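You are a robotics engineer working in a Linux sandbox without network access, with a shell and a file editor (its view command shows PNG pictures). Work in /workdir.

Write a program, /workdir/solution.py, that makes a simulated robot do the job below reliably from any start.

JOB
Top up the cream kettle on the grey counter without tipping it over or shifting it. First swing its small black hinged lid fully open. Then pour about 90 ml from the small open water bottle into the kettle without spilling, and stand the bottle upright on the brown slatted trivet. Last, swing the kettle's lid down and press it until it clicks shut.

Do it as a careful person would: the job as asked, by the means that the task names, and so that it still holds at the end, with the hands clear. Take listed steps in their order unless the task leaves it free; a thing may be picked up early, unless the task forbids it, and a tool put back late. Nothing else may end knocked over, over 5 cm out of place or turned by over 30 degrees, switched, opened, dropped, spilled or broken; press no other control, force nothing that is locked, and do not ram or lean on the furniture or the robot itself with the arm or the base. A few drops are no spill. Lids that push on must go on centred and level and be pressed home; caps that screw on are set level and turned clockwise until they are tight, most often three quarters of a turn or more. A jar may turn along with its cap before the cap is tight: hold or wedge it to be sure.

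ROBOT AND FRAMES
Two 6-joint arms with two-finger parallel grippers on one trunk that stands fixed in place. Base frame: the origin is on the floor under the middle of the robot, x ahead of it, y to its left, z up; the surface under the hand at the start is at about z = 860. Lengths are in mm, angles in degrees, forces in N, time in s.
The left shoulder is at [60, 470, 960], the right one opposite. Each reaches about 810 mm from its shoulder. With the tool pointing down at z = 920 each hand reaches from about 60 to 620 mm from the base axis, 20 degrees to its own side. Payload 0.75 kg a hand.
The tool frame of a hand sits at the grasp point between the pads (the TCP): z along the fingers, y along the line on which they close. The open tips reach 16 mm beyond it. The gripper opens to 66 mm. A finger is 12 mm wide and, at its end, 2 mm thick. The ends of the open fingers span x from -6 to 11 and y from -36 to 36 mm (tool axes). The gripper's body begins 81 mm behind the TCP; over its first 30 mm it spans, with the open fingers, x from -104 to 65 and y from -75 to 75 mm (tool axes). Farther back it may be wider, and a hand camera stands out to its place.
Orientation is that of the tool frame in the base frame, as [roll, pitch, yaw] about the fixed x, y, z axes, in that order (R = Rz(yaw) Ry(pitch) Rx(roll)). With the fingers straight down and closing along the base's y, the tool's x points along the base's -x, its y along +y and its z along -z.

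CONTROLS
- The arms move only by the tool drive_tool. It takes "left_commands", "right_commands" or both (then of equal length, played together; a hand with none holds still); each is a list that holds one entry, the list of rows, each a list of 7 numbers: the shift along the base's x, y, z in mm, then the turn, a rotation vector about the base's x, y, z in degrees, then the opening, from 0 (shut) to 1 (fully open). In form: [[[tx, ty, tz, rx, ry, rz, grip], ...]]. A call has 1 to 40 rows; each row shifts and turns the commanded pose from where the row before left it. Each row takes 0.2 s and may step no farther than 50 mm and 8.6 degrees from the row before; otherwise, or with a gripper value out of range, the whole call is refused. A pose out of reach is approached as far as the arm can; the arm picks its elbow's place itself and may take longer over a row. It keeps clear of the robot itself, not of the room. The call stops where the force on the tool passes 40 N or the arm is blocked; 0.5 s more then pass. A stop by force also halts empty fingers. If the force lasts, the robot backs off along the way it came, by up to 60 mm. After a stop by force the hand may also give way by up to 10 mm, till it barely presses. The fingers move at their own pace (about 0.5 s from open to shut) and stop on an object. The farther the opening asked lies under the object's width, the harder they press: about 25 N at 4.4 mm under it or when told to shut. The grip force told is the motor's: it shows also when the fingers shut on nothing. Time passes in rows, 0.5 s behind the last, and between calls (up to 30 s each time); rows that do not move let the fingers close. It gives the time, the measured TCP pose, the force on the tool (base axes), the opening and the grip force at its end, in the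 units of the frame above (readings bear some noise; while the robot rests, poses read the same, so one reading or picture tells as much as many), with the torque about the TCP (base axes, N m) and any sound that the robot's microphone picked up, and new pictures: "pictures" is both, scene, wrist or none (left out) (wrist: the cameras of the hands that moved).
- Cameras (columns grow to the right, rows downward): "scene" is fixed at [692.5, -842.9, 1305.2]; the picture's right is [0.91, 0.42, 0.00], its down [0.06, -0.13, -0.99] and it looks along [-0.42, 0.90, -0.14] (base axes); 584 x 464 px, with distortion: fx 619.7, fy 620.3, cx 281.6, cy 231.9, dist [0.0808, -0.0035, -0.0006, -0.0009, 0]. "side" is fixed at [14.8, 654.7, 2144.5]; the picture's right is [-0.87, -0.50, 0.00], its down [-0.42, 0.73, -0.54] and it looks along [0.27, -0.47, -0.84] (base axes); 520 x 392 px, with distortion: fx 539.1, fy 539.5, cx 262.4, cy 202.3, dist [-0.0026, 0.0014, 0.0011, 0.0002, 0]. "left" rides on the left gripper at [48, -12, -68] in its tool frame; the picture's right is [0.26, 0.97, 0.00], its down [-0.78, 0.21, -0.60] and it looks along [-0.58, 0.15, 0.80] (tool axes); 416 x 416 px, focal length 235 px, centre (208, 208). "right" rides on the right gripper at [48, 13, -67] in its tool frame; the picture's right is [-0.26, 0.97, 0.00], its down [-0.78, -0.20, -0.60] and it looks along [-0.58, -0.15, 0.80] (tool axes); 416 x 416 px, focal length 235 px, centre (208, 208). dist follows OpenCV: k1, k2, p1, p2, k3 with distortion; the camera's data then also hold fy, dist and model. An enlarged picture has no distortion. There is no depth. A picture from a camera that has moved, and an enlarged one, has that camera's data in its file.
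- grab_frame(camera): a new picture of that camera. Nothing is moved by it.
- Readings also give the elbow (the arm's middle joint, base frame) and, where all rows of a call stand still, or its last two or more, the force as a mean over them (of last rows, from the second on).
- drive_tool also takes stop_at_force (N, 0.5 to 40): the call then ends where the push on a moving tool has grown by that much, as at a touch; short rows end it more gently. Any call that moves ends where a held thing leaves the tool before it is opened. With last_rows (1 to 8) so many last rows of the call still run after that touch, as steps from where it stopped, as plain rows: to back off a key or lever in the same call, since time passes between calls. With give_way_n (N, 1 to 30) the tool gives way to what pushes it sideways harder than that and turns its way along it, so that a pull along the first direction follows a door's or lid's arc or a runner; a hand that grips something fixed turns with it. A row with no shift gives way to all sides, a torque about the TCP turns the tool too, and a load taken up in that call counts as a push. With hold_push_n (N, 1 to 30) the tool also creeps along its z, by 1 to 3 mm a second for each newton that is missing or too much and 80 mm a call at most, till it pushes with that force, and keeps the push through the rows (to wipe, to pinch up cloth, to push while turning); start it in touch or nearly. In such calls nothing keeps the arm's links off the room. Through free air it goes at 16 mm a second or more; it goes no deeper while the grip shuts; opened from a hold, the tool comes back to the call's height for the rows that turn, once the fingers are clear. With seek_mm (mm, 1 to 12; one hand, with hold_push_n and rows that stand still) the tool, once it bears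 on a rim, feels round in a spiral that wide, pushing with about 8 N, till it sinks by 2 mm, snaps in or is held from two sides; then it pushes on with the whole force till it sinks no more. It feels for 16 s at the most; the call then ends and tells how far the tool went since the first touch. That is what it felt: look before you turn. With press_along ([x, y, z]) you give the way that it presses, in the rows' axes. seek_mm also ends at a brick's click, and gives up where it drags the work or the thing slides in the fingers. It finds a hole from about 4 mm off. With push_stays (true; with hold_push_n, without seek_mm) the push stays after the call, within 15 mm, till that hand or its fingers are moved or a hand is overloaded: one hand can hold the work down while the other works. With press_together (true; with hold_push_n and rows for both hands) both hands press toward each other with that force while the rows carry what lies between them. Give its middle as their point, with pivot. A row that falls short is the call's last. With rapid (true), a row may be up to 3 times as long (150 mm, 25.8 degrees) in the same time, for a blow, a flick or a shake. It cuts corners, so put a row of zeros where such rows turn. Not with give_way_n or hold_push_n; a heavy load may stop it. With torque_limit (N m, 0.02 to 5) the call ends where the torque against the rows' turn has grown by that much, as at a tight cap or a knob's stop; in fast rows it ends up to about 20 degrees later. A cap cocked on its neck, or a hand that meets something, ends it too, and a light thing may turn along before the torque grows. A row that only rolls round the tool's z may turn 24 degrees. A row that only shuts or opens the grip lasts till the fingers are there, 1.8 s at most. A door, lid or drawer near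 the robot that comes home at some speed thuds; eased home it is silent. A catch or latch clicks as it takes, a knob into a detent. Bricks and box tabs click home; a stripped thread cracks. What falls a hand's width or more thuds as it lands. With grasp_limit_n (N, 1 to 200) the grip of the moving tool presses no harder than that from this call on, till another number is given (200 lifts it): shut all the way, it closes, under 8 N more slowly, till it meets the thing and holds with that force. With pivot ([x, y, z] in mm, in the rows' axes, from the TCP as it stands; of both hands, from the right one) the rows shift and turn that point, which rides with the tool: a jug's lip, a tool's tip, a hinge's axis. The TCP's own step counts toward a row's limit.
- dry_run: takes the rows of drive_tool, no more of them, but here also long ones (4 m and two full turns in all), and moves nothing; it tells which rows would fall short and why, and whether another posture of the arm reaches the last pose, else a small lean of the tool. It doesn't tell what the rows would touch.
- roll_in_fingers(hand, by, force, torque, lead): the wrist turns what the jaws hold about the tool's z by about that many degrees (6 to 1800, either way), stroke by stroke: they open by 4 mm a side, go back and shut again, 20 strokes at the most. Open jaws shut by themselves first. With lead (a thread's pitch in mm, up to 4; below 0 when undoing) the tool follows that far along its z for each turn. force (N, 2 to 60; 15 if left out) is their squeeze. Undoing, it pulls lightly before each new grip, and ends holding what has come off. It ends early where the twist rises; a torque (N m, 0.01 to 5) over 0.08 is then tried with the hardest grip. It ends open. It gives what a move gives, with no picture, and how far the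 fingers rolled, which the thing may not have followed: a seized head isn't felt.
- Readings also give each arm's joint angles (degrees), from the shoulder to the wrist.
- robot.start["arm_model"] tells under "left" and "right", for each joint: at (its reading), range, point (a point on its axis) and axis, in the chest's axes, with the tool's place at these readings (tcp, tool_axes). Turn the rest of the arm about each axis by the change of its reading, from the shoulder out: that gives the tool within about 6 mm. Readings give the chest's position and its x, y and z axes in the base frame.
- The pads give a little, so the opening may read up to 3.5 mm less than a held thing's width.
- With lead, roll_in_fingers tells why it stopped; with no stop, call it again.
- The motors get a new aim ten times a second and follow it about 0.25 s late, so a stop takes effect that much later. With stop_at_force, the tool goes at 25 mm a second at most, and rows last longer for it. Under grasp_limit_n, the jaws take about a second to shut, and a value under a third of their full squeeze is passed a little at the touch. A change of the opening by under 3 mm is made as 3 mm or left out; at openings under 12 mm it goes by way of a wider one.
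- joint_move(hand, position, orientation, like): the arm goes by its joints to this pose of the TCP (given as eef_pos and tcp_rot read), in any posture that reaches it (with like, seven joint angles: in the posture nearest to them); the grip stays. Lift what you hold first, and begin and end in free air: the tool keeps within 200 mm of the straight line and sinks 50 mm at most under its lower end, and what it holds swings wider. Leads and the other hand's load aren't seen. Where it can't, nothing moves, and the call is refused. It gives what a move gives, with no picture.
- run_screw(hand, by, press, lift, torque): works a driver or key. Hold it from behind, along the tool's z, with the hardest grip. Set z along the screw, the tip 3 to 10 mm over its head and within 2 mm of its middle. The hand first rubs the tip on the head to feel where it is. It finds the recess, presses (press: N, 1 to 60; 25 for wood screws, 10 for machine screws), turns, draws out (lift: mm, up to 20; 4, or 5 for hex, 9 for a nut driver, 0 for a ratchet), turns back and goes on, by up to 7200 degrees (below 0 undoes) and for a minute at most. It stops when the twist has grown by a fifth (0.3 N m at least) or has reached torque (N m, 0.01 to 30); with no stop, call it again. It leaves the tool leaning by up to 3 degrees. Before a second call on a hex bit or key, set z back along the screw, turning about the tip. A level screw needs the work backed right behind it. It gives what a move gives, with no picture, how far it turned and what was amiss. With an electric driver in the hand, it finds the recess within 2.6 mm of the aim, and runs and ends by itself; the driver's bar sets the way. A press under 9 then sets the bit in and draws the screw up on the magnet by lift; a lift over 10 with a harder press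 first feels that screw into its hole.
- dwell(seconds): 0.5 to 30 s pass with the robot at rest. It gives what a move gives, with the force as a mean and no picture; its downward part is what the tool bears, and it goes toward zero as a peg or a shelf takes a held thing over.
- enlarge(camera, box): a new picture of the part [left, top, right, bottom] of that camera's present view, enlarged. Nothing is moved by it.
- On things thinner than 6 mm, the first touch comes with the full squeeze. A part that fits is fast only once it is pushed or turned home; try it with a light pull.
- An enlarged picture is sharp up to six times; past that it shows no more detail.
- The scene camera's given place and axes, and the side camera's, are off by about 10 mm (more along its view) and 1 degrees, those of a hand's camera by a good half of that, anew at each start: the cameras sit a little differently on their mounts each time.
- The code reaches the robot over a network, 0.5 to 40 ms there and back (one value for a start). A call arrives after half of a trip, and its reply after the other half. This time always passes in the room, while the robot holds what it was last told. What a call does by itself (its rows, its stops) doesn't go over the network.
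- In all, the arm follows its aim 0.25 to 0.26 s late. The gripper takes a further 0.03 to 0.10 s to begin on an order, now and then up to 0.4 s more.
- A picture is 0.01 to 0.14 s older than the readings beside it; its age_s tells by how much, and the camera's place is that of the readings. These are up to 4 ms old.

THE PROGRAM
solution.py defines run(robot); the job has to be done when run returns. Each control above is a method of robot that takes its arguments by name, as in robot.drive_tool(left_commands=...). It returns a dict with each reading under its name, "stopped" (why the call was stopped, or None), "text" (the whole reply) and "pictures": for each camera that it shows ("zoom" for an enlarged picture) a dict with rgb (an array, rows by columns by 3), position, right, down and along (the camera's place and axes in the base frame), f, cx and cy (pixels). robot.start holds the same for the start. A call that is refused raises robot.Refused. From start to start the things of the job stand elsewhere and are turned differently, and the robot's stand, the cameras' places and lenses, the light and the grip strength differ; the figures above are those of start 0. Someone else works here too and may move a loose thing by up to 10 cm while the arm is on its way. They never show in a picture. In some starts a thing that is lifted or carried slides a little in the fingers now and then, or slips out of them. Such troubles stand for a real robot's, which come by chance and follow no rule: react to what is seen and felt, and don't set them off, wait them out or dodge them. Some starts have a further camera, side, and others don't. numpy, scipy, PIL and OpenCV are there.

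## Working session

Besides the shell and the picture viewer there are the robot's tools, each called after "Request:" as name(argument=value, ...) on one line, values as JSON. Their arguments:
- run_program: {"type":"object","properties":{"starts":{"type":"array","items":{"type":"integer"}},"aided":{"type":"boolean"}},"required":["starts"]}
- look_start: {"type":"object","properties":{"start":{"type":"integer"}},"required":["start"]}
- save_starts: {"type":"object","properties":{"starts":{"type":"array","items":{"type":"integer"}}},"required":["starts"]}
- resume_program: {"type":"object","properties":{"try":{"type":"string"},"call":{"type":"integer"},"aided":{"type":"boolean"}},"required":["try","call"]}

Start 0 reads:
t: 0.0
left_eef_pos: [300.2, 469.7, 1158.0]
left_tcp_rot: [179.9, -0.4, -179.9]
left_wrist_force: [-0.4, 0.8, 0.3]
left_wrist_torque: [-0.05, 0.07, 0.0]
left_opening: 66.0
left_grip_force: 0.0
left_joint angles: [0.1, -19.3, 0.0, 90.8, -0.1, 108.9, 0.1]
left_elbow: [17.0, 470.0, 1262.9]
right_eef_pos: [300.5, -470.6, 1157.9]
right_tcp_rot: [-179.9, -0.4, 179.7]
right_wrist_force: [0.2, -0.3, -0.9]
right_wrist_torque: [0.05, 0.0, 0.0]
right_opening: 66.0
right_grip_force: 0.0
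right_joint angles: [0.0, -19.2, 0.0, 90.8, -0.1, 108.9, 0.2]
right_elbow: [16.9, -470.2, 1262.9]
chest position: [0.2, -0.0, 960.0]
chest axes: [[1.0, 0.0, 0.0], [0.0, 1.0, 0.0], [0.0, 0.0, 1.0]]
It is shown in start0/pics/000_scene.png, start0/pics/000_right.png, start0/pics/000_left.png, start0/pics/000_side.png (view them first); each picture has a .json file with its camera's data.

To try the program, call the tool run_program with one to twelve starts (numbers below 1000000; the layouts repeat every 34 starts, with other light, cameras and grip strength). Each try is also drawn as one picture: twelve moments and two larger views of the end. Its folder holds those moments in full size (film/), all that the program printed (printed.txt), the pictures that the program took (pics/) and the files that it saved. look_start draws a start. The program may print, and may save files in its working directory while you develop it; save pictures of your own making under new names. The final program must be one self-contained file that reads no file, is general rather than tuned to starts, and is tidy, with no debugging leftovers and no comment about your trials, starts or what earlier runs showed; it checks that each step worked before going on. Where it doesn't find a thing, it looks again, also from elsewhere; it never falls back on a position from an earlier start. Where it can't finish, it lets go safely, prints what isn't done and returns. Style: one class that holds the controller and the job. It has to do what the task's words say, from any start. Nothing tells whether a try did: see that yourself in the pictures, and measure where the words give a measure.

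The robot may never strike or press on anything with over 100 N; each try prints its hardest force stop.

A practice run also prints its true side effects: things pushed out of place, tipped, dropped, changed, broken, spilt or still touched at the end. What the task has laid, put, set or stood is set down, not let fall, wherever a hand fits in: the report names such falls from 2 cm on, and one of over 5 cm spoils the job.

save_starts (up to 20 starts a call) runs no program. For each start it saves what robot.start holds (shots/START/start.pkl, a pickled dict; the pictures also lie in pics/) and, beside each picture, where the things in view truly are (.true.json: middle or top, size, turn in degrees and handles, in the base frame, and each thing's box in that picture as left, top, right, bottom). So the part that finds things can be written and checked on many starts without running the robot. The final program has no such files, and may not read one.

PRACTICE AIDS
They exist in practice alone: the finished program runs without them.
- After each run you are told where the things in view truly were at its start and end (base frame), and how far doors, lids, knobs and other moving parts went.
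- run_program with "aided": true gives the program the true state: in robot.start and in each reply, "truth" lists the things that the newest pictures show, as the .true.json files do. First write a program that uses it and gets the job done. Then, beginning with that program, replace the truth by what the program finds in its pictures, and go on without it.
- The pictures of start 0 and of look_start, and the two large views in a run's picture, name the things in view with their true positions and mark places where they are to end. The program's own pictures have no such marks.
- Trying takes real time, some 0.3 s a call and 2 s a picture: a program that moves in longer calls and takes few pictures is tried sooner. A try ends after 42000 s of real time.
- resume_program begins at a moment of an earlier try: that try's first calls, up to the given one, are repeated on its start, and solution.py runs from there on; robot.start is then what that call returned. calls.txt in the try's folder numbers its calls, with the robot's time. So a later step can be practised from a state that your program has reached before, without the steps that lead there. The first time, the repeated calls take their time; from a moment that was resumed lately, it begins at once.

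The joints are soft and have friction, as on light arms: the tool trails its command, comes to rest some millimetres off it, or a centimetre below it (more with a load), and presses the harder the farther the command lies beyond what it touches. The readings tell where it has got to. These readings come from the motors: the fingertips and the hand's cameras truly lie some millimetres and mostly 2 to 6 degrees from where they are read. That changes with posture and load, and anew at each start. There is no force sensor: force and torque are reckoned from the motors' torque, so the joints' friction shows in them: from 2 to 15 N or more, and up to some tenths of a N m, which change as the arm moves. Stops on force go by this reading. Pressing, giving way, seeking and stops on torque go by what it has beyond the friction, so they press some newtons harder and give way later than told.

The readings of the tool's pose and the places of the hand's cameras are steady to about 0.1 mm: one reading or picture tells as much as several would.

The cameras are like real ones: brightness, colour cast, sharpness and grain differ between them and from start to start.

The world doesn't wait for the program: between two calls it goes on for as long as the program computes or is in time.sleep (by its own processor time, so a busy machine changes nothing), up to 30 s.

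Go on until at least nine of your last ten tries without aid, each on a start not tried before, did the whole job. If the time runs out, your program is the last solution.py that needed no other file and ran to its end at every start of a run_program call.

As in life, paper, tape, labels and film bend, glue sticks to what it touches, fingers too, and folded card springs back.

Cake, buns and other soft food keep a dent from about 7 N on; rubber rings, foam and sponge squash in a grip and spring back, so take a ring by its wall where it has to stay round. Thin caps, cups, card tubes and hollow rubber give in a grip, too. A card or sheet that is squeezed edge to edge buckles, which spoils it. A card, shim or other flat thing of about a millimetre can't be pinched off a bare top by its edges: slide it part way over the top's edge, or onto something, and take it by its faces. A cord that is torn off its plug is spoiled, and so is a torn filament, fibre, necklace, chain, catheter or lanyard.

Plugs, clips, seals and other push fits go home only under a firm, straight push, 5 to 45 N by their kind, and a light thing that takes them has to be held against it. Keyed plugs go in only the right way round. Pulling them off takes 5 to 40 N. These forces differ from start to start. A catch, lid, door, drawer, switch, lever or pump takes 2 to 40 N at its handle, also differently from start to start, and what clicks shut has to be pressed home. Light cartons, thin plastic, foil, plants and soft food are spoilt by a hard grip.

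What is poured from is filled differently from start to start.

```bash
cd /workdir; ls -laR . | head -50; cat start0/pics/*.json; nproc; python3 -V; pip list 2>/dev/null | head -50
```

```text
.:
total 16
drwxr-xr-x  4 agent agent 4096 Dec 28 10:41 .
drwxr-xr-x 22 root  root  4096 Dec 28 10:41 ..
drwxr-xr-x  2 agent agent 4096 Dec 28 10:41 pics
drwxr-xr-x  3 agent agent 4096 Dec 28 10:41 start0

./pics:
total 8
drwxr-xr-x 2 agent agent 4096 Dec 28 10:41 .
drwxr-xr-x 4 agent agent 4096 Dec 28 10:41 ..

./start0:
total 12
drwxr-xr-x 3 agent agent 4096 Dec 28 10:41 .
drwxr-xr-x 4 agent agent 4096 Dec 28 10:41 ..
drwxr-xr-x 2 agent agent 4096 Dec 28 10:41 pics

./start0/pics:
total 1220
drwxr-xr-x 2 agent agent   4096 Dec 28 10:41 .
drwxr-xr-x 3 agent agent   4096 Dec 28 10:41 ..
-rw-r--r-- 1 agent agent    195 Jan  1  1970 000_left.json
-rw-r--r-- 1 agent agent 254724 Jan  1  1970 000_left.png
-rw-r--r-- 1 agent agent    199 Jan  1  1970 000_right.json
-rw-r--r-- 1 agent agent 242290 Jan  1  1970 000_right.png
-rw-r--r-- 1 agent agent    274 Jan  1  1970 000_scene.json
-rw-r--r-- 1 agent agent 399766 Jan  1  1970 000_scene.png
-rw-r--r-- 1 agent agent    273 Jan  1  1970 000_side.json
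-rw-r--r-- 1 agent agent 318658 Jan  1  1970 000_side.png
{"position": [253.2, 457.0, 1226.1], "right": [-0.258, 0.9661, 0.0025], "down": [0.7791, 0.2065, 0.5918], "along": [0.5713, 0.1546, -0.8061], "f": 235.3, "cx": 208.0, "cy": 208.0, "age_s": 0.073}{"position": [252.2, -456.6, 1225.8], "right": [0.2596, 0.9657, -0.0041], "down": [0.7791, -0.2069, 0.5917], "along": [0.5706, -0.1568, -0.8062], "f": 235.3, "cx": 208.0, "cy": 208.0, "age_s": 0.077}{"position": [692.5, -842.9, 1305.2], "right": [0.9067, 0.4217, 0.0], "down": [0.0596, -0.1282, -0.99], "along": [-0.4175, 0.8976, -0.1414], "f": 619.7, "cx": 281.6, "cy": 231.9, "fy": 620.3, "dist": [0.0808, -0.0035, -0.0006, -0.0009, 0], "model": "radial", "age_s": 0.093}{"position": [14.8, 654.7, 2144.5], "right": [-0.8657, -0.5005, 0.0], "down": [-0.421, 0.7282, -0.5409], "along": [0.2707, -0.4683, -0.8411], "f": 539.1, "cx": 262.4, "cy": 202.3, "fy": 539.5, "dist": [-0.0026, 0.0014, 0.0011, 0.0002, 0], "model": "radial", "age_s": 0.084}2
Python 3.13.15
```

View /workdir/start0/pics/000_scene.png

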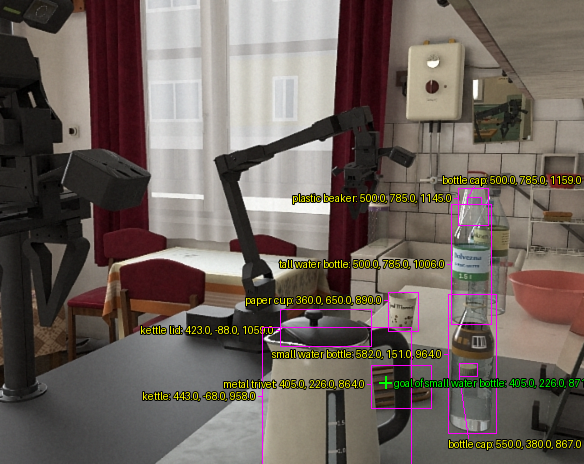

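View /workdir/start0/pics/000_right.png

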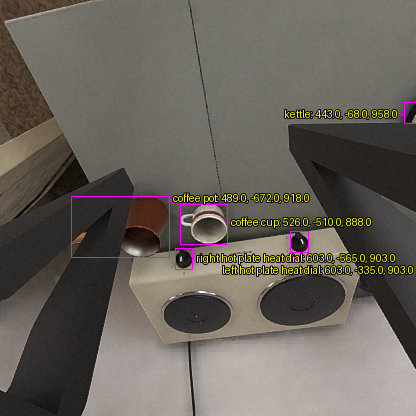

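View /workdir/start0/pics/000_left.png

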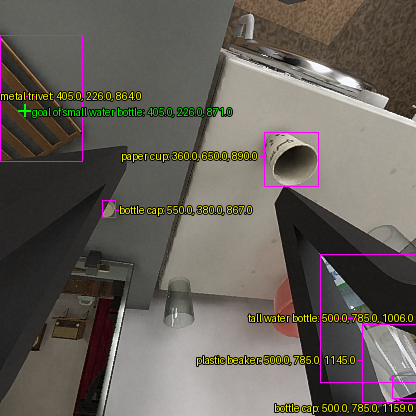

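View /workdir/start0/pics/000_side.png

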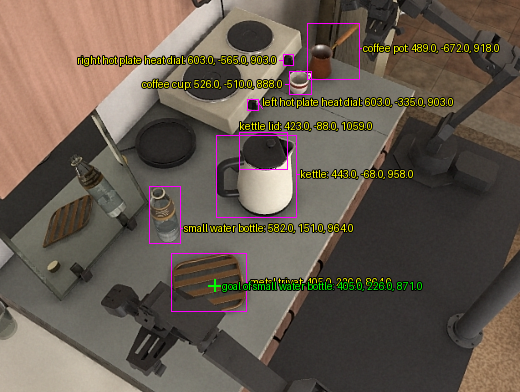

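Request:
save_starts(starts=[0,1,2,3,4,5,6,7,8,9,10,11,12,13,14,15,16,17,18,19])

```text
shots/0: start.pkl, pics/000_scene.true.json, pics/000_right.true.json, pics/000_left.true.json, pics/000_side.true.json
shots/1: start.pkl, pics/000_scene.true.json, pics/000_right.true.json, pics/000_left.true.json, pics/000_side.true.json
shots/2: start.pkl, pics/000_scene.true.json, pics/000_right.true.json, pics/000_left.true.json, pics/000_side.true.json
shots/3: start.pkl, pics/000_scene.true.json, pics/000_right.true.json, pics/000_left.true.json, pics/000_side.true.json
shots/4: start.pkl, pics/000_scene.true.json, pics/000_right.true.json, pics/000_left.true.json, pics/000_side.true.json
shots/5: start.pkl, pics/000_scene.true.json, pics/000_right.true.json, pics/000_left.true.json, pics/000_side.true.json
shots/6: start.pkl, pics/000_scene.true.json, pics/000_right.true.json, pics/000_left.true.json, pics/000_side.true.json
shots/7: start.pkl, pics/000_scene.true.json, pics/000_right.true.json, pics/000_left.true.json, pics/000_side.true.json
shots/8: start.pkl, pics/000_scene.true.json, pics/000_right.true.json, pics/000_left.true.json, pics/000_side.true.json
shots/9: start.pkl, pics/000_scene.true.json, pics/000_right.true.json, pics/000_left.true.json, pics/000_side.true.json
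shots/10: start.pkl, pics/000_scene.true.json, pics/000_right.true.json, pics/000_left.true.json, pics/000_side.true.json
shots/11: start.pkl, pics/000_scene.true.json, pics/000_right.true.json, pics/000_left.true.json, pics/000_side.true.json
shots/12: start.pkl, pics/000_scene.true.json, pics/000_right.true.json, pics/000_left.true.json, pics/000_side.true.json
shots/13: start.pkl, pics/000_scene.true.json, pics/000_right.true.json, pics/000_left.true.json, pics/000_side.true.json
shots/14: start.pkl, pics/000_scene.true.json, pics/000_right.true.json, pics/000_left.true.json, pics/000_side.true.json
shots/15: start.pkl, pics/000_scene.true.json, pics/000_right.true.json, pics/000_left.true.json, pics/000_side.true.json
shots/16: start.pkl, pics/000_scene.true.json, pics/000_right.true.json, pics/000_left.true.json, pics/000_side.true.json
shots/17: start.pkl, pics/000_scene.true.json, pics/000_right.true.json, pics/000_left.true.json, pics/000_side.true.json
shots/18: start.pkl, pics/000_scene.true.json, pics/000_right.true.json, pics/000_left.true.json, pics/000_side.true.json
shots/19: start.pkl, pics/000_scene.true.json, pics/000_right.true.json, pics/000_left.true.json, pics/000_side.true.json
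```

```bash
cd /workdir; ls -R shots/0; cat shots/0/pics/000_side.true.json; echo; python3 -c "
import pickle
s=pickle.load(open('shots/0/start.pkl','rb'))
for k,v in s.items():
    if k=='pictures':
        for c,p in v.items(): print(c,{a:(b if a!='rgb' else b.shape) for a,b in p.items()})
    else: print(k,':',v)
"; python3 -c "
import numpy, scipy, cv2, PIL; print(numpy.__version__, scipy.__version__, cv2.__version__, PIL.__version__)
import importlib
for m in ['matplotlib','torch','sklearn','skimage','numba','mujoco']:
    try: importlib.import_module(m); print(m,'ok')
    except Exception as e: print(m,'no')
"; free -g; which gcc g++
```

```text
shots/0:
pics
start.pkl

shots/0/pics:
000_left.json
000_left.png
000_left.true.json
000_right.json
000_right.png
000_right.true.json
000_scene.json
000_scene.png
000_scene.true.json
000_side.json
000_side.png
000_side.true.json
{"time_s": 0.0, "things": [{"name": "kettle lid", "centre": [423.0, -88.0, 1059.0], "handles": [[412.0, -100.0, 1082.0]], "moves": "turns", "axis": [-0.72, 0.69, 0.0], "pivot": [463.0, -47.0, 1059.0], "now": -0.0, "shut_open": [0.0, 82.0], "box": [239, 132, 287, 169]}, {"name": "small water bottle", "centre": [582.0, 151.0, 964.0], "size": [62.0, 62.0, 208.0], "yaw": 112.0, "tilt": 0, "foot_top_z": [860.0, 1068.0], "box": [149, 186, 180, 243]}, {"name": "kettle", "centre": [443.0, -68.0, 958.0], "size": [219.0, 156.0, 196.0], "yaw": 46.0, "tilt": 0, "foot_top_z": [860.0, 1056.0], "handles": [[507.0, -1.0, 973.0]], "box": [216, 135, 296, 217]}, {"name": "metal trivet", "centre": [405.0, 226.0, 864.0], "size": [170.0, 150.0, 8.0], "yaw": -137.0, "tilt": 0, "foot_top_z": [860.0, 868.0], "box": [171, 253, 246, 311]}, {"name": "paper cup", "centre": [360.0, 650.0, 890.0], "size": [66.0, 66.0, 80.0], "yaw":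 0.0, "tilt": 0, "foot_top_z": [850.0, 930.0]}, {"name": "coffee cup", "centre": [526.0, -510.0, 888.0], "size": [86.0, 64.0, 55.0], "yaw": -110.0, "tilt": 0, "foot_top_z": [860.0, 915.0], "box": [289, 71, 311, 94]}, {"name": "coffee pot", "centre": [489.0, -672.0, 918.0], "size": [205.0, 82.0, 116.0], "yaw": -110.0, "tilt": 0, "foot_top_z": [860.0, 976.0], "box": [307, 23, 359, 79]}, {"name": "bottle cap", "centre": [500.0, 785.0, 1159.0], "size": [33.0, 33.0, 14.0], "yaw": -10.0, "tilt": 0, "foot_top_z": [1152.0, 1166.0]}, {"name": "plastic beaker", "centre": [500.0, 785.0, 1145.0], "size": [72.0, 72.0, 85.0], "yaw": 5.0, "tilt": 180, "foot_top_z": [1102.0, 1187.0]}, {"name": "bottle cap", "centre": [550.0, 380.0, 867.0], "size": [33.0, 33.0, 14.0], "yaw": 0.0, "tilt": 0, "foot_top_z": [860.0, 874.0]}, {"name": "right hot plate heat dial", "centre": [603.0, -565.0, 903.0], "handles": [[605.0, -565.0, 903.0]], "moves": "turns", "axis": [-0.98, 0.0, 0.18], "pivot": [614.0, -565.0, 901.0], "now": 210.0, "shut_open": [210.0, 0.0], "box": [283, 54, 293, 65]}, {"name": "tall water bottle", "centre": [500.0, 785.0, 1006.0], "size": [88.0, 88.0, 313.0], "yaw": -10.0, "tilt": 0, "foot_top_z": [850.0, 1163.0]}, {"name": "left hot plate heat dial", "centre": [603.0, -335.0, 903.0], "handles": [[605.0, -335.0, 903.0]], "moves": "turns", "axis": [-0.98, 0.0, 0.18], "pivot": [614.0, -335.0, 901.0], "now": 210.0, "shut_open": [210.0, 0.0], "box": [247, 99, 258, 110]}]}
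stopped : None
text : t: 0.0
left_eef_pos: [300.2, 469.7, 1158.0]
left_tcp_rot: [179.9, -0.4, -179.9]
left_wrist_force: [-0.4, 0.8, 0.3]
left_wrist_torque: [-0.05, 0.07, 0.0]
left_opening: 66.0
left_grip_force: 0.0
left_joint angles: [0.1, -19.3, 0.0, 90.8, -0.1, 108.9, 0.1]
left_elbow: [17.0, 470.0, 1262.9]
right_eef_pos: [300.5, -470.6, 1157.9]
right_tcp_rot: [-179.9, -0.4, 179.7]
right_wrist_force: [0.2, -0.3, -0.9]
right_wrist_torque: [0.05, 0.0, 0.0]
right_opening: 66.0
right_grip_force: 0.0
right_joint angles: [0.0, -19.2, 0.0, 90.8, -0.1, 108.9, 0.2]
right_elbow: [16.9, -470.2, 1262.9]
chest position: [0.2, -0.0, 960.0]
chest axes: [[1.0, 0.0, 0.0], [0.0, 1.0, 0.0], [0.0, 0.0, 1.0]]
t : 0.0
left_eef_pos : [300.2, 469.7, 1158.0]
left_tcp_rot : [179.9, -0.4, -179.9]
left_wrist_force : [-0.4, 0.8, 0.3]
left_wrist_torque : [-0.05, 0.07, 0.0]
left_opening : 66.0
left_grip_force : 0.0
left_joint angles : [0.1, -19.3, 0.0, 90.8, -0.1, 108.9, 0.1]
left_elbow : [17.0, 470.0, 1262.9]
right_eef_pos : [300.5, -470.6, 1157.9]
right_tcp_rot : [-179.9, -0.4, 179.7]
right_wrist_force : [0.2, -0.3, -0.9]
right_wrist_torque : [0.05, 0.0, 0.0]
right_opening : 66.0
right_grip_force : 0.0
right_joint angles : [0.0, -19.2, 0.0, 90.8, -0.1, 108.9, 0.2]
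right_elbow : [16.9, -470.2, 1262.9]
chest position : [0.2, -0.0, 960.0]
chest axes : [[1.0, 0.0, 0.0], [0.0, 1.0, 0.0], [0.0, 0.0, 1.0]]
scene {'position': array([ 692.5, -842.9, 1305.2]), 'right': array([0.9067, 0.4217, 0.    ]), 'down': array([ 0.0596, -0.1282, -0.99  ]), 'along': array([-0.4175,  0.8976, -0.1414]), 'f': 619.7, 'cx': 281.6, 'cy': 231.9, 'fy': 620.3, 'dist': array([ 0.0808, -0.0035, -0.0006, -0.0009,  0.    ]), 'model': 'radial', 'age_s': 0.093, 'rgb': (464, 584, 3)}
right {'position': array([ 252.2, -456.6, 1225.8]), 'right': array([ 0.2596,  0.9657, -0.0041]), 'down': array([ 0.7791, -0.2069,  0.5917]), 'along': array([ 0.5706, -0.1568, -0.8062]), 'f': 235.3, 'cx': 208.0, 'cy': 208.0, 'age_s': 0.077, 'rgb': (416, 416, 3)}
left {'position': array([ 253.2,  457. , 1226.1]), 'right': array([-0.258 ,  0.9661,  0.0025]), 'down': array([0.7791, 0.2065, 0.5918]), 'along': array([ 0.5713,  0.1546, -0.8061]), 'f': 235.3, 'cx': 208.0, 'cy': 208.0, 'age_s': 0.073, 'rgb': (416, 416, 3)}
side {'position': array([  14.8,  654.7, 2144.5]), 'right': array([-0.8657, -0.5005,  0.    ]), 'down': array([-0.421 ,  0.7282, -0.5409]), 'along': array([ 0.2707, -0.4683, -0.8411]), 'f': 539.1, 'cx': 262.4, 'cy': 202.3, 'fy': 539.5, 'dist': array([-0.0026,  0.0014,  0.0011,  0.0002,  0.    ]), 'model': 'radial', 'age_s': 0.084, 'rgb': (392, 520, 3)}
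arm_model : {'left': {'at': [0.09, -19.31, 0.0, 90.85, -0.07, 108.89, 0.08], 'range': [[-175.0, 175.0], [-104.0, 70.0], [0.0, 0.0], [2.0, 178.0], [-175.0, 175.0], [-105.0, 126.0], [-175.0, 175.0]], 'point': [[60.0, 470.0, -48.1], [60.0, 470.0, 0.0], [60.0, 470.0, 0.0], [17.0, 470.1, 302.8], [206.7, 469.8, 366.2], [301.6, 469.6, 397.8], [300.8, 469.7, 293.1]], 'axis': [[0.0, 0.0, -1.0], [0.0016, 1.0, 0.0], [0.0, 0.0, 0.0], [0.0016, 1.0, 0.0], [-0.9485, 0.0015, -0.3167], [0.0012, 1.0, 0.0012], [0.0074, -0.0012, 1.0]], 'slides': [False, False, False, False, False, False, False], 'tcp': [300.2, 469.8, 198.1], 'tool_axes': [[-1.0, -0.0009, 0.0066], [-0.0009, 1.0, 0.0012], [-0.0066, 0.0012, -1.0]]}, 'right': {'at': [-0.02, -19.24, 0.0, 90.8, -0.15, 108.89, 0.16], 'range': [[-175.0, 175.0], [-104.0, 70.0], [0.0, 0.0], [2.0, 178.0], [-175.0, 175.0], [-105.0, 126.0], [-175.0, 175.0]], 'point': [[60.0, -470.0, -48.0], [60.0, -470.0, 0.0], [60.0, -470.0, 0.0], [17.4, -470.0, 302.9], [207.1, -470.1, 366.1], [302.0, -470.1, 397.7], [301.1, -470.3, 293.0]], 'axis': [[0.0, 0.0, 1.0], [0.0003, 1.0, 0.0], [0.0, 0.0, 0.0], [0.0003, 1.0, 0.0], [0.9487, -0.0003, 0.3163], [0.0011, 1.0, -0.0024], [-0.0079, -0.0024, -1.0]], 'slides': [False, False, False, False, False, False, False], 'tcp': [300.5, -470.6, 198.0], 'tool_axes': [[-1.0, 0.0048, 0.0071], [0.0048, 1.0, -0.0024], [-0.0071, -0.0024, -1.0]]}}
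2.3.5 1.16.1 4.12.0 12.3.0
matplotlib no
torch no
sklearn no
skimage no
numba no
mujoco ok
               total        used        free      shared  buff/cache   available
Mem:               3           0           3           0           0           3
Swap:              0           0           0which: no gcc in (/usr/local/sbin:/usr/local/bin:/usr/sbin:/usr/bin:/sbin:/bin)
which: no g++ in (/usr/local/sbin:/usr/local/bin:/usr/sbin:/usr/bin:/sbin:/bin)
```

```bash
cd /workdir; cat > /tmp/tab.py <<'E'
import json,glob,pickle,sys
import numpy as np
for s in sorted(int(x.split('/')[1]) for x in glob.glob('shots/*')):
    T={}
    for f in glob.glob(f'shots/{s}/pics/*.true.json'):
        for t in json.load(open(f))['things']:
            T[t['name']]=t
    st=pickle.load(open(f'shots/{s}/start.pkl','rb'))
    g=lambda n,k:T.get(n,{}).get(k)
    print(s,'K',g('kettle','centre'),g('kettle','size'),g('kettle','yaw'),'| lid',g('kettle lid','handles'),g('kettle lid','pivot'),g('kettle lid','shut_open'),'| B',g('small water bottle','centre'),g('small water bottle','size'),'| T',g('metal trivet','centre'),g('metal trivet','size'),g('metal trivet','yaw'))
    print('     ',st['left_eef_pos'],st['right_eef_pos'],list(st['pictures']),st['pictures']['scene']['position'],st['pictures']['scene']['along'], g('coffee cup','centre'), g('paper cup','centre'), len(T))
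E
python3 /tmp/tab.py
cat > /tmp/mont.py <<'E'
import sys,cv2,numpy as np
def mont(files,out,cols=4,w=480):
    ims=[]
    for f in files:
        im=cv2.imread(f) if isinstance(f,str) else f
        if im is None: im=np.zeros((100,100,3),np.uint8)
        h=int(im.shape[0]*w/im.shape[1]); im=cv2.resize(im,(w,h),interpolation=cv2.INTER_AREA if w<im.shape[1] else cv2.INTER_CUBIC)
        if isinstance(f,str): cv2.putText(im,f[-34:],(3,12),0,0.4,(0,255,255),1)
        ims.append(im)
    H=max(i.shape[0] for i in ims)
    ims=[np.pad(i,((0,H-i.shape[0]),(0,0),(0,0))) for i in ims]
    while len(ims)%cols: ims.append(np.zeros_like(ims[0]))
    cv2.imwrite(out,np.vstack([np.hstack(ims[i:i+cols]) for i in range(0,len(ims),cols)]))
if __name__=='__main__':
    mont(sys.argv[4:],sys.argv[1],int(sys.argv[2]),int(sys.argv[3]))
E
python3 /tmp/mont.py /tmp/a.png 4 480 shots/{0..11}/pics/000_scene.png;python3 /tmp/mont.py /tmp/b.png 4 480 shots/{0..11}/pics/000_side.png
```

```text
0 K [443.0, -68.0, 958.0] [219.0, 156.0, 196.0] 46.0 | lid [[412.0, -100.0, 1082.0]] [463.0, -47.0, 1059.0] [0.0, 82.0] | B [582.0, 151.0, 964.0] [62.0, 62.0, 208.0] | T [405.0, 226.0, 864.0] [170.0, 150.0, 8.0] -137.0
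      [300.2, 469.7, 1158.0] [300.5, -470.6, 1157.9] ['scene', 'right', 'left', 'side'] [ 692.5 -842.9 1305.2] [-0.4175  0.8976 -0.1414] [526.0, -510.0, 888.0] [360.0, 650.0, 890.0] 12
1 K [490.0, -168.0, 958.0] [219.0, 156.0, 196.0] -151.0 | lid [[528.0, -147.0, 1082.0]] [463.0, -183.0, 1059.0] [0.0, 82.0] | B [512.0, 84.0, 964.0] [62.0, 62.0, 208.0] | T [333.0, 167.0, 864.0] [170.0, 150.0, 8.0] -56.0
      [300.4, 470.5, 1157.9] [300.3, -470.2, 1158.5] ['scene', 'right', 'left', 'side'] [ 525.8 -823.4 1469.8] [-0.1897  0.9021 -0.3876] None [410.0, 450.0, 890.0] 13
2 K [594.0, -279.0, 958.0] [219.0, 156.0, 196.0] 103.0 | lid [[604.0, -323.0, 1082.0]] [587.0, -250.0, 1059.0] [0.0, 82.0] | B [660.0, 134.0, 964.0] [62.0, 62.0, 208.0] | T [388.0, 228.0, 864.0] [170.0, 150.0, 8.0] 143.0
      [300.6, 469.8, 1157.8] [300.7, -470.5, 1158.1] ['scene', 'right', 'left', 'side'] [ 325.8  897.9 1315.3] [ 0.0893 -0.9514 -0.2949] None [460.0, 500.0, 890.0] 10
3 K [592.0, -316.0, 958.0] [219.0, 156.0, 196.0] 178.0 | lid [[636.0, -318.0, 1082.0]] [562.0, -315.0, 1059.0] [0.0, 82.0] | B [530.0, -128.0, 964.0] [62.0, 62.0, 208.0] | T [418.0, 187.0, 864.0] [170.0, 150.0, 8.0] 40.0
      [300.5, 470.4, 1157.9] [300.3, -470.1, 1157.9] ['scene', 'right', 'left', 'side'] [ 855.1 -756.2 1467.1] [-0.5856  0.6987 -0.4108] None [460.0, 450.0, 890.0] 12
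4 K [515.0, -224.0, 958.0] [219.0, 156.0, 196.0] 154.0 | lid [[555.0, -244.0, 1082.0]] [488.0, -211.0, 1059.0] [0.0, 82.0] | B [602.0, 7.0, 964.0] [62.0, 62.0, 208.0] | T [444.0, 15.0, 864.0] [170.0, 150.0, 8.0] 165.0
      [300.5, 470.1, 1157.5] [300.2, -469.4, 1158.2] ['scene', 'right', 'left', 'side'] [ 575.6 1218.8 1447.5] [-0.0927 -0.9648 -0.2459] None [410.0, 450.0, 890.0] 13
5 K [560.0, -240.0, 958.0] [219.0, 156.0, 196.0] 6.0 | lid [[516.0, -244.0, 1082.0]] [590.0, -236.0, 1059.0] [0.0, 82.0] | B [475.0, 46.0, 964.0] [62.0, 62.0, 208.0] | T [334.0, 282.0, 864.0] [170.0, 150.0, 8.0] 147.0
      [300.5, 469.5, 1157.6] [300.4, -470.2, 1158.0] ['scene', 'right', 'left', 'side'] [  688.3 -1180.6  1458.8] [-0.2435  0.9323 -0.2674] [576.0, -660.0, 888.0] [410.0, 500.0, 890.0] 15
6 K [525.0, -156.0, 958.0] [219.0, 156.0, 196.0] -83.0 | lid [[519.0, -112.0, 1082.0]] [529.0, -186.0, 1059.0] [0.0, 82.0] | B [364.0, 55.0, 964.0] [62.0, 62.0, 208.0] | T [399.0, 270.0, 864.0] [170.0, 150.0, 8.0] 112.0
      [300.1, 470.1, 1157.7] [300.4, -470.5, 1158.8] ['scene', 'right', 'left', 'side'] [ 736.9  821.4 1260.3] [-0.4769 -0.8388 -0.2625] [526.0, -660.0, 888.0] [360.0, 500.0, 890.0] 14
7 K [359.0, -134.0, 958.0] [219.0, 156.0, 196.0] 96.0 | lid [[363.0, -178.0, 1082.0]] [356.0, -104.0, 1059.0] [0.0, 82.0] | B [569.0, 112.0, 964.0] [62.0, 62.0, 208.0] | T [353.0, 87.0, 864.0] [170.0, 150.0, 8.0] -9.0
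      [300.4, 470.6, 1158.2] [300.4, -469.9, 1158.1] ['scene', 'right', 'left', 'side'] [ 760.2 -744.8 1417.8] [-0.5387  0.7928 -0.285 ] [526.0, -660.0, 888.0] [360.0, 500.0, 890.0] 12
8 K [488.0, 18.0, 958.0] [219.0, 156.0, 196.0] 73.0 | lid [[475.0, -24.0, 1082.0]] [497.0, 47.0, 1059.0] [0.0, 82.0] | B [502.0, 226.0, 964.0] [62.0, 62.0, 208.0] | T [350.0, 419.0, 864.0] [170.0, 150.0, 8.0] 146.0
      [300.5, 469.9, 1157.8] [300.6, -470.2, 1158.7] ['scene', 'right', 'left', 'side'] [ 780.8 -815.5 1481.6] [-0.5081  0.8021 -0.3138] [576.0, -460.0, 888.0] [410.0, 700.0, 890.0] 11
9 K [464.0, -251.0, 958.0] [219.0, 156.0, 196.0] -62.0 | lid [[443.0, -212.0, 1082.0]] [478.0, -277.0, 1059.0] [0.0, 82.0] | B [531.0, -2.0, 964.0] [62.0, 62.0, 208.0] | T [384.0, 282.0, 864.0] [170.0, 150.0, 8.0] 31.0
      [300.6, 470.5, 1157.8] [300.3, -469.7, 1158.4] ['scene', 'right', 'left', 'side'] [-620.5 -635.7 1625.6] [ 0.7869  0.4823 -0.3849] [576.0, -660.0, 888.0] [410.0, 500.0, 890.0] 15
10 K [492.0, -106.0, 958.0] [219.0, 156.0, 196.0] 101.0 | lid [[500.0, -150.0, 1082.0]] [487.0, -77.0, 1059.0] [0.0, 82.0] | B [564.0, 88.0, 964.0] [62.0, 62.0, 208.0] | T [328.0, 162.0, 864.0] [170.0, 150.0, 8.0] -20.0
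      [300.2, 470.5, 1158.3] [300.5, -469.6, 1158.7] ['scene', 'right', 'left', 'side'] [-189.  -649.4 1476. ] [ 0.6325  0.6827 -0.3657] [576.0, -660.0, 888.0] [410.0, 500.0, 890.0] 14
11 K [512.0, -212.0, 958.0] [219.0, 156.0, 196.0] 17.0 | lid [[470.0, -225.0, 1082.0]] [541.0, -203.0, 1059.0] [0.0, 82.0] | B [464.0, 23.0, 964.0] [62.0, 62.0, 208.0] | T [336.0, 199.0, 864.0] [170.0, 150.0, 8.0] 115.0
      [299.8, 470.4, 1157.6] [300.4, -470.5, 1158.2] ['scene', 'right', 'left', 'side'] [ 489.7  890.7 1260.1] [-0.1981 -0.9519 -0.2336] [576.0, -560.0, 888.0] [410.0, 600.0, 890.0] 13
12 K [461.0, -42.0, 958.0] [219.0, 156.0, 196.0] -167.0 | lid [[505.0, -32.0, 1082.0]] [432.0, -49.0, 1059.0] [0.0, 82.0] | B [540.0, 410.0, 964.0] [62.0, 62.0, 208.0] | T [318.0, 401.0, 864.0] [170.0, 150.0, 8.0] 176.0
      [300.3, 470.2, 1158.0] [300.5, -470.1, 1158.2] ['scene', 'right', 'left', 'side'] [ 742.6 -812.6 1478. ] [-0.4535  0.8291 -0.327 ] [576.0, -360.0, 888.0] [410.0, 800.0, 890.0] 10
13 K [369.0, -147.0, 958.0] [219.0, 156.0, 196.0] -156.0 | lid [[410.0, -129.0, 1082.0]] [342.0, -159.0, 1059.0] [0.0, 82.0] | B [459.0, 32.0, 964.0] [62.0, 62.0, 208.0] | T [399.0, 201.0, 864.0] [170.0, 150.0, 8.0] 37.0
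      [300.7, 470.6, 1158.2] [300.4, -470.4, 1158.6] ['scene', 'right', 'left', 'side'] [ 546.8  826.1 1404.8] [-0.2869 -0.8673 -0.4067] [526.0, -610.0, 888.0] [360.0, 550.0, 890.0] 13
14 K [420.0, -102.0, 958.0] [219.0, 156.0, 196.0] -152.0 | lid [[459.0, -81.0, 1082.0]] [394.0, -116.0, 1059.0] [0.0, 82.0] | B [637.0, 281.0, 964.0] [62.0, 62.0, 208.0] | T [453.0, 368.0, 864.0] [170.0, 150.0, 8.0] -75.0
      [300.4, 470.2, 1158.1] [300.4, -470.6, 1158.7] ['scene', 'right', 'left', 'side'] [ 618.2  947.3 1315.5] [-0.2415 -0.9294 -0.279 ] [626.0, -510.0, 888.0] [460.0, 650.0, 890.0] 10
15 K [476.0, -75.0, 958.0] [219.0, 156.0, 196.0] -77.0 | lid [[466.0, -31.0, 1082.0]] [483.0, -104.0, 1059.0] [0.0, 82.0] | B [530.0, 201.0, 964.0] [62.0, 62.0, 208.0] | T [286.0, 223.0, 864.0] [170.0, 150.0, 8.0] 44.0
      [300.1, 469.9, 1158.4] [300.5, -470.1, 1158.2] ['scene', 'right', 'left', 'side'] [ 569.  -841.8 1343.8] [-0.2943  0.935  -0.1979] [526.0, -610.0, 888.0] [360.0, 550.0, 890.0] 14
16 K [540.0, -97.0, 958.0] [219.0, 156.0, 196.0] -179.0 | lid [[584.0, -97.0, 1082.0]] [509.0, -98.0, 1059.0] [0.0, 82.0] | B [594.0, 140.0, 964.0] [62.0, 62.0, 208.0] | T [392.0, 122.0, 864.0] [170.0, 150.0, 8.0] 76.0
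      [300.5, 469.8, 1157.7] [300.3, -469.8, 1158.3] ['scene', 'right', 'left', 'side'] [ 523.6 -850.3 1440.1] [-0.1673  0.9301 -0.3269] None [460.0, 500.0, 890.0] 11
17 K [490.0, -24.0, 958.0] [219.0, 156.0, 196.0] -15.0 | lid [[448.0, -13.0, 1082.0]] [519.0, -32.0, 1059.0] [0.0, 82.0] | B [362.0, 193.0, 964.0] [62.0, 62.0, 208.0] | T [440.0, 414.0, 864.0] [170.0, 150.0, 8.0] -94.0
      [300.6, 470.1, 1158.1] [300.8, -469.7, 1158.5] ['scene', 'right', 'left', 'side'] [-281.8 1176.7 1398.5] [ 0.5425 -0.8031 -0.2463] [576.0, -460.0, 888.0] [410.0, 700.0, 890.0] 11
18 K [563.0, -27.0, 958.0] [219.0, 156.0, 196.0] 90.0 | lid [[563.0, -71.0, 1082.0]] [563.0, 4.0, 1059.0] [0.0, 82.0] | B [421.0, 60.0, 964.0] [62.0, 62.0, 208.0] | T [405.0, 265.0, 864.0] [170.0, 150.0, 8.0] -33.0
      [300.5, 469.9, 1158.2] [300.3, -470.0, 1158.2] ['scene', 'right', 'left', 'side'] [ 574.6  886.2 1287.7] [-0.2403 -0.9441 -0.2257] [576.0, -610.0, 888.0] [410.0, 550.0, 890.0] 12
19 K [363.0, -134.0, 958.0] [219.0, 156.0, 196.0] 159.0 | lid [[404.0, -150.0, 1082.0]] [335.0, -123.0, 1059.0] [0.0, 82.0] | B [582.0, 8.0, 964.0] [62.0, 62.0, 208.0] | T [427.0, 262.0, 864.0] [170.0, 150.0, 8.0] 127.0
      [300.6, 469.8, 1157.7] [300.4, -470.3, 1158.0] ['scene', 'right', 'left', 'side'] [ 711.5 -842.6 1287.7] [-0.4475  0.8859 -0.1219] [576.0, -660.0, 888.0] [410.0, 500.0, 890.0] 14
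```

View /tmp/a.png

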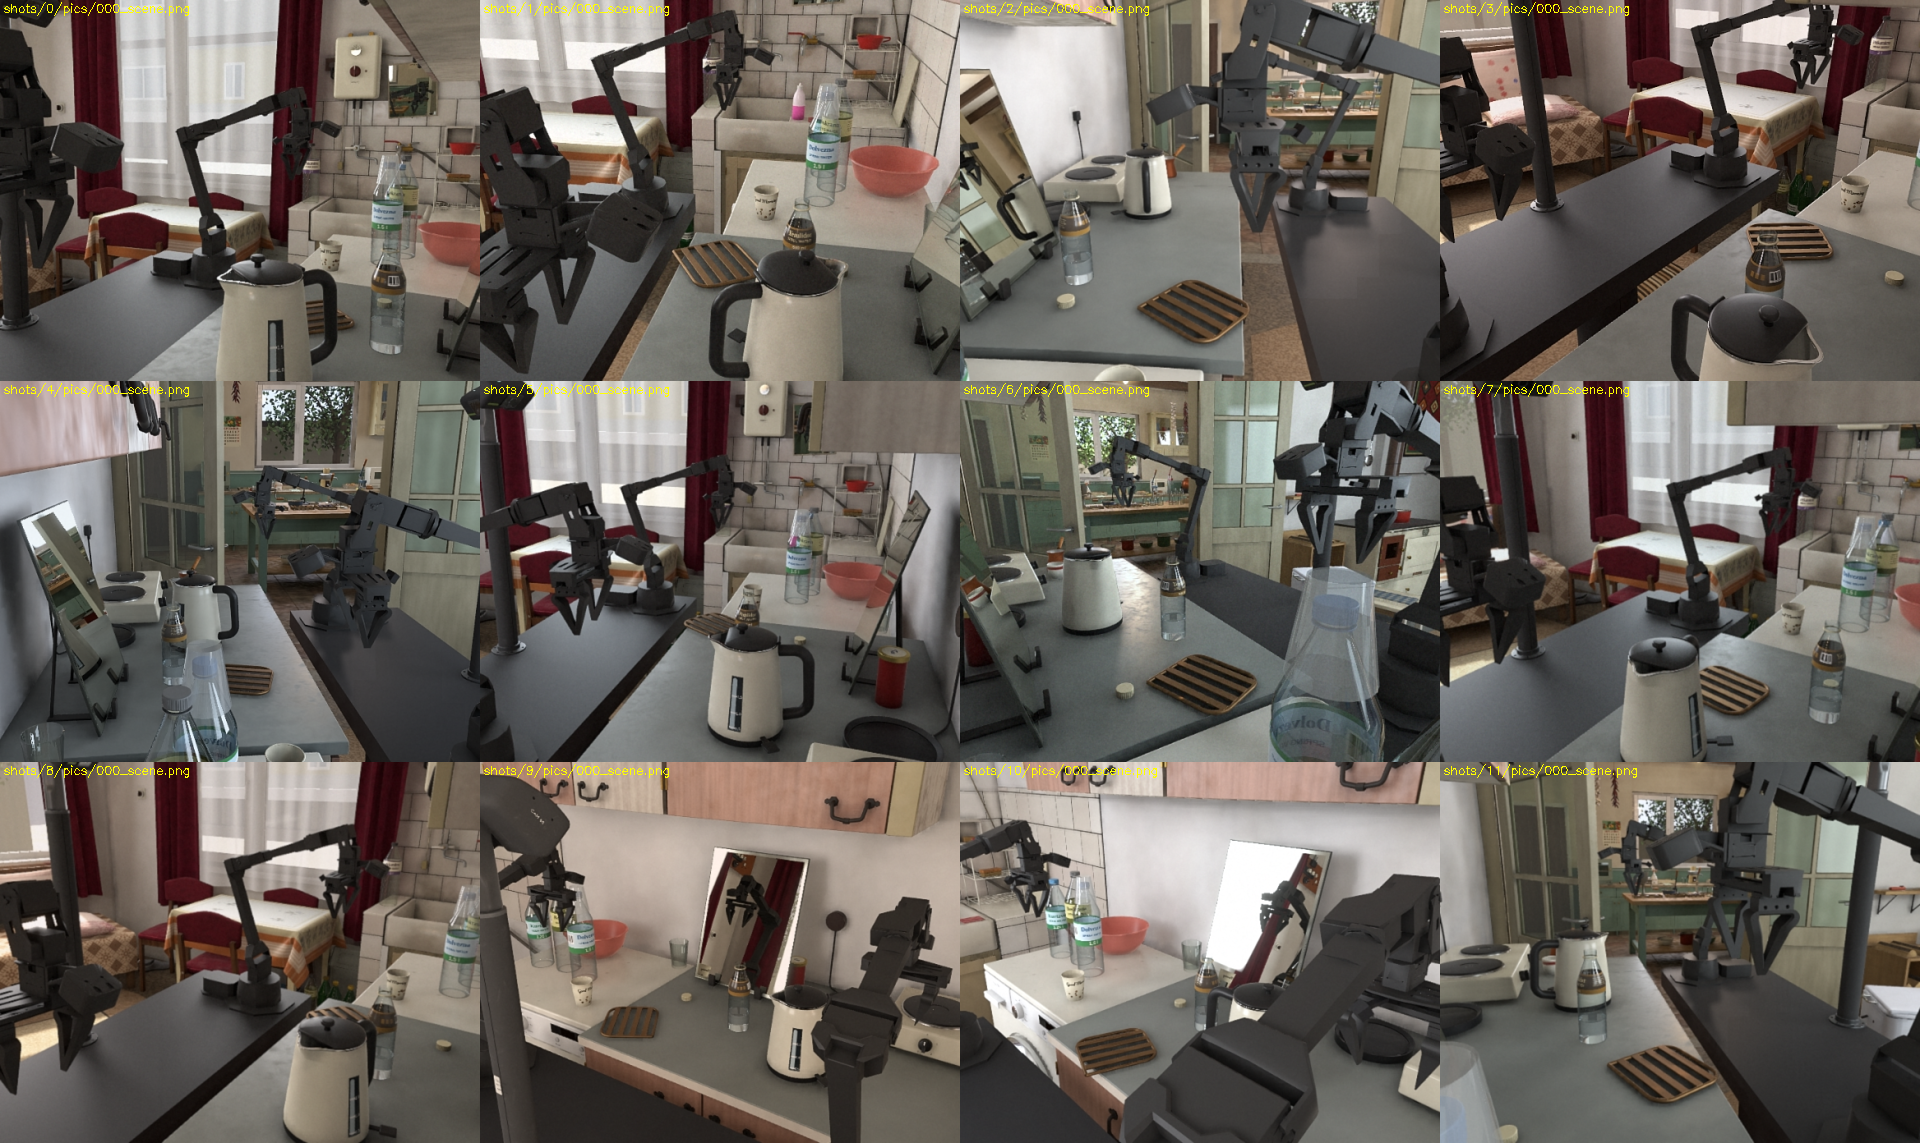

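View /tmp/b.png

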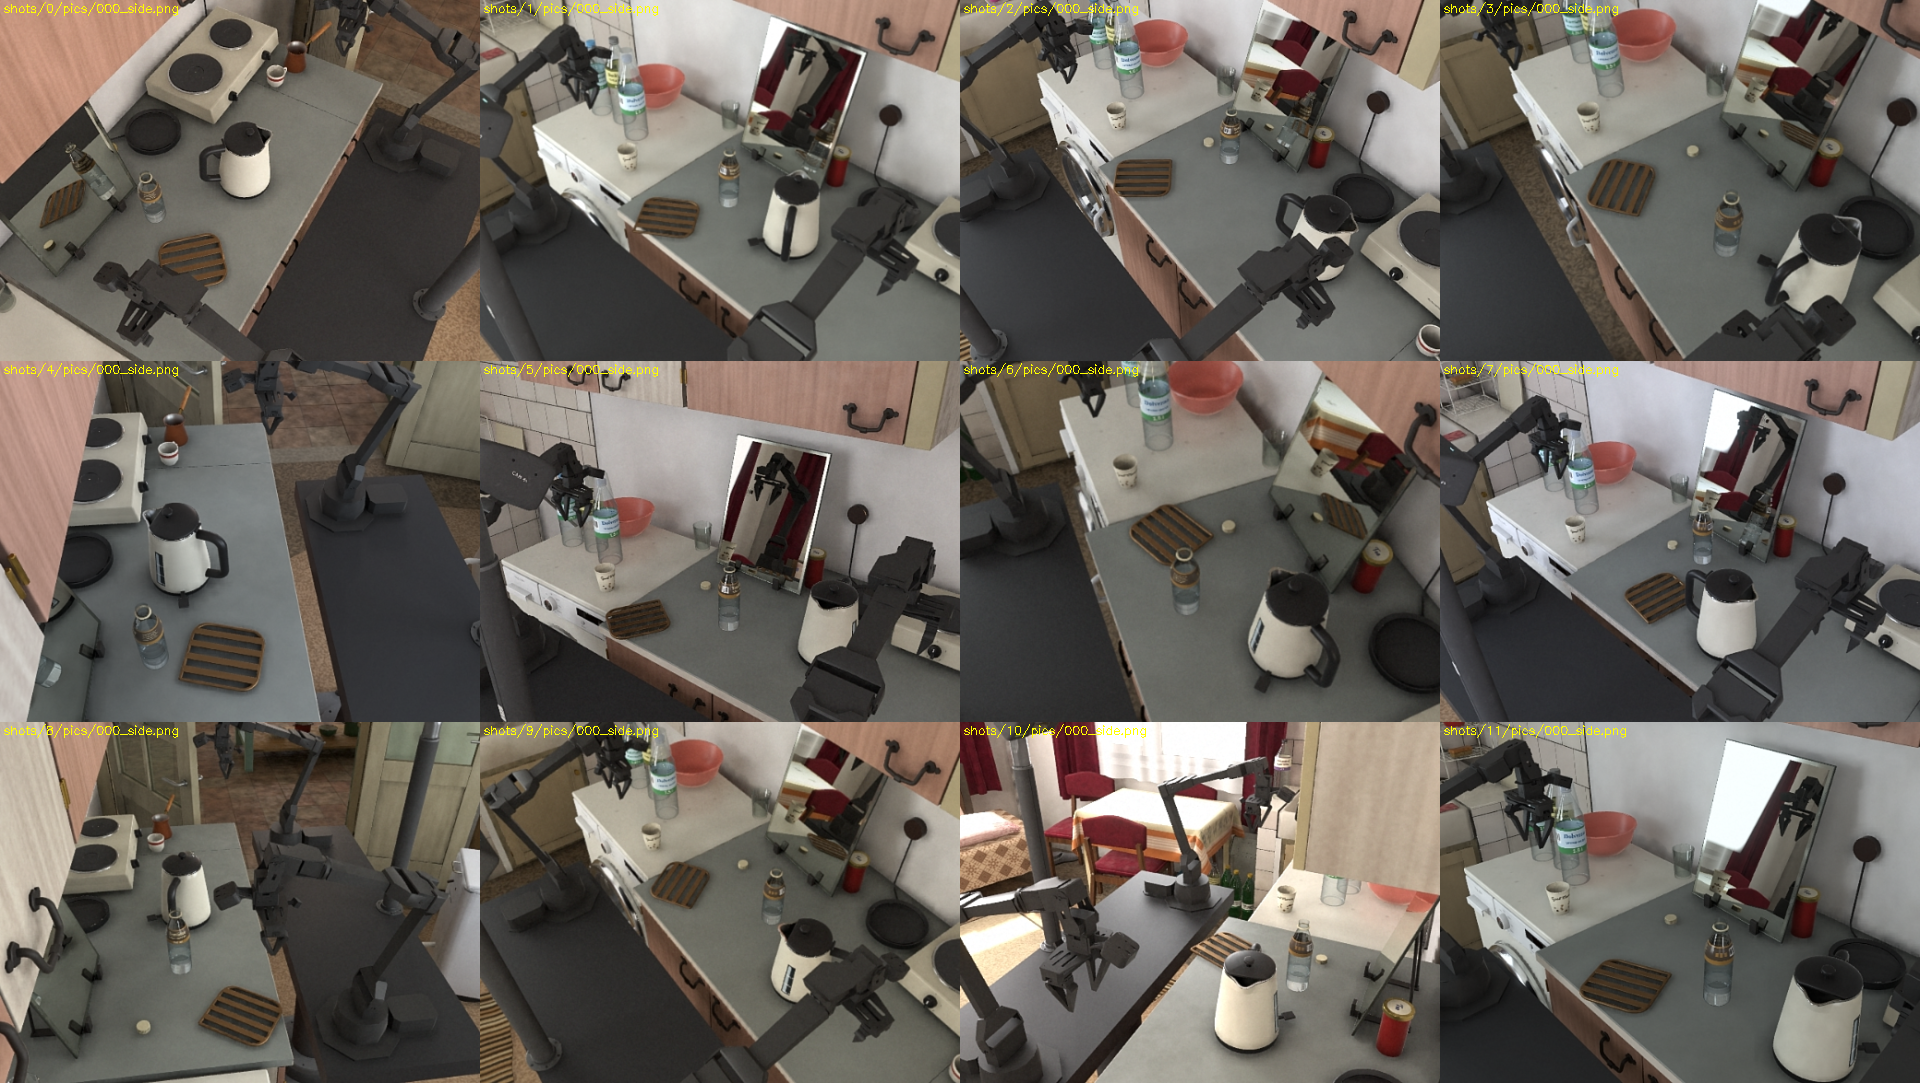

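Request:
save_starts(starts=[20,21,22,23,24,25,26,27,28,29,30,31,32,33,34,35,36,37])

```text
shots/20: start.pkl, pics/000_scene.true.json, pics/000_right.true.json, pics/000_left.true.json, pics/000_side.true.json
shots/21: start.pkl, pics/000_scene.true.json, pics/000_right.true.json, pics/000_left.true.json, pics/000_side.true.json
shots/22: start.pkl, pics/000_scene.true.json, pics/000_right.true.json, pics/000_left.true.json, pics/000_side.true.json
shots/23: start.pkl, pics/000_scene.true.json, pics/000_right.true.json, pics/000_left.true.json, pics/000_side.true.json
shots/24: start.pkl, pics/000_scene.true.json, pics/000_right.true.json, pics/000_left.true.json, pics/000_side.true.json
shots/25: start.pkl, pics/000_scene.true.json, pics/000_right.true.json, pics/000_left.true.json, pics/000_side.true.json
shots/26: start.pkl, pics/000_scene.true.json, pics/000_right.true.json, pics/000_left.true.json, pics/000_side.true.json
shots/27: start.pkl, pics/000_scene.true.json, pics/000_right.true.json, pics/000_left.true.json, pics/000_side.true.json
shots/28: start.pkl, pics/000_scene.true.json, pics/000_right.true.json, pics/000_left.true.json, pics/000_side.true.json
shots/29: start.pkl, pics/000_scene.true.json, pics/000_right.true.json, pics/000_left.true.json, pics/000_side.true.json
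shots/30: start.pkl, pics/000_scene.true.json, pics/000_right.true.json, pics/000_left.true.json, pics/000_side.true.json
shots/31: start.pkl, pics/000_scene.true.json, pics/000_right.true.json, pics/000_left.true.json, pics/000_side.true.json
shots/32: start.pkl, pics/000_scene.true.json, pics/000_right.true.json, pics/000_left.true.json, pics/000_side.true.json
shots/33: start.pkl, pics/000_scene.true.json, pics/000_right.true.json, pics/000_left.true.json, pics/000_side.true.json
shots/34: start.pkl, pics/000_scene.true.json, pics/000_right.true.json, pics/000_left.true.json, pics/000_side.true.json
shots/35: start.pkl, pics/000_scene.true.json, pics/000_right.true.json, pics/000_left.true.json, pics/000_side.true.json
shots/36: start.pkl, pics/000_scene.true.json, pics/000_right.true.json, pics/000_left.true.json, pics/000_side.true.json
shots/37: start.pkl, pics/000_scene.true.json, pics/000_right.true.json, pics/000_left.true.json, pics/000_side.true.json
```

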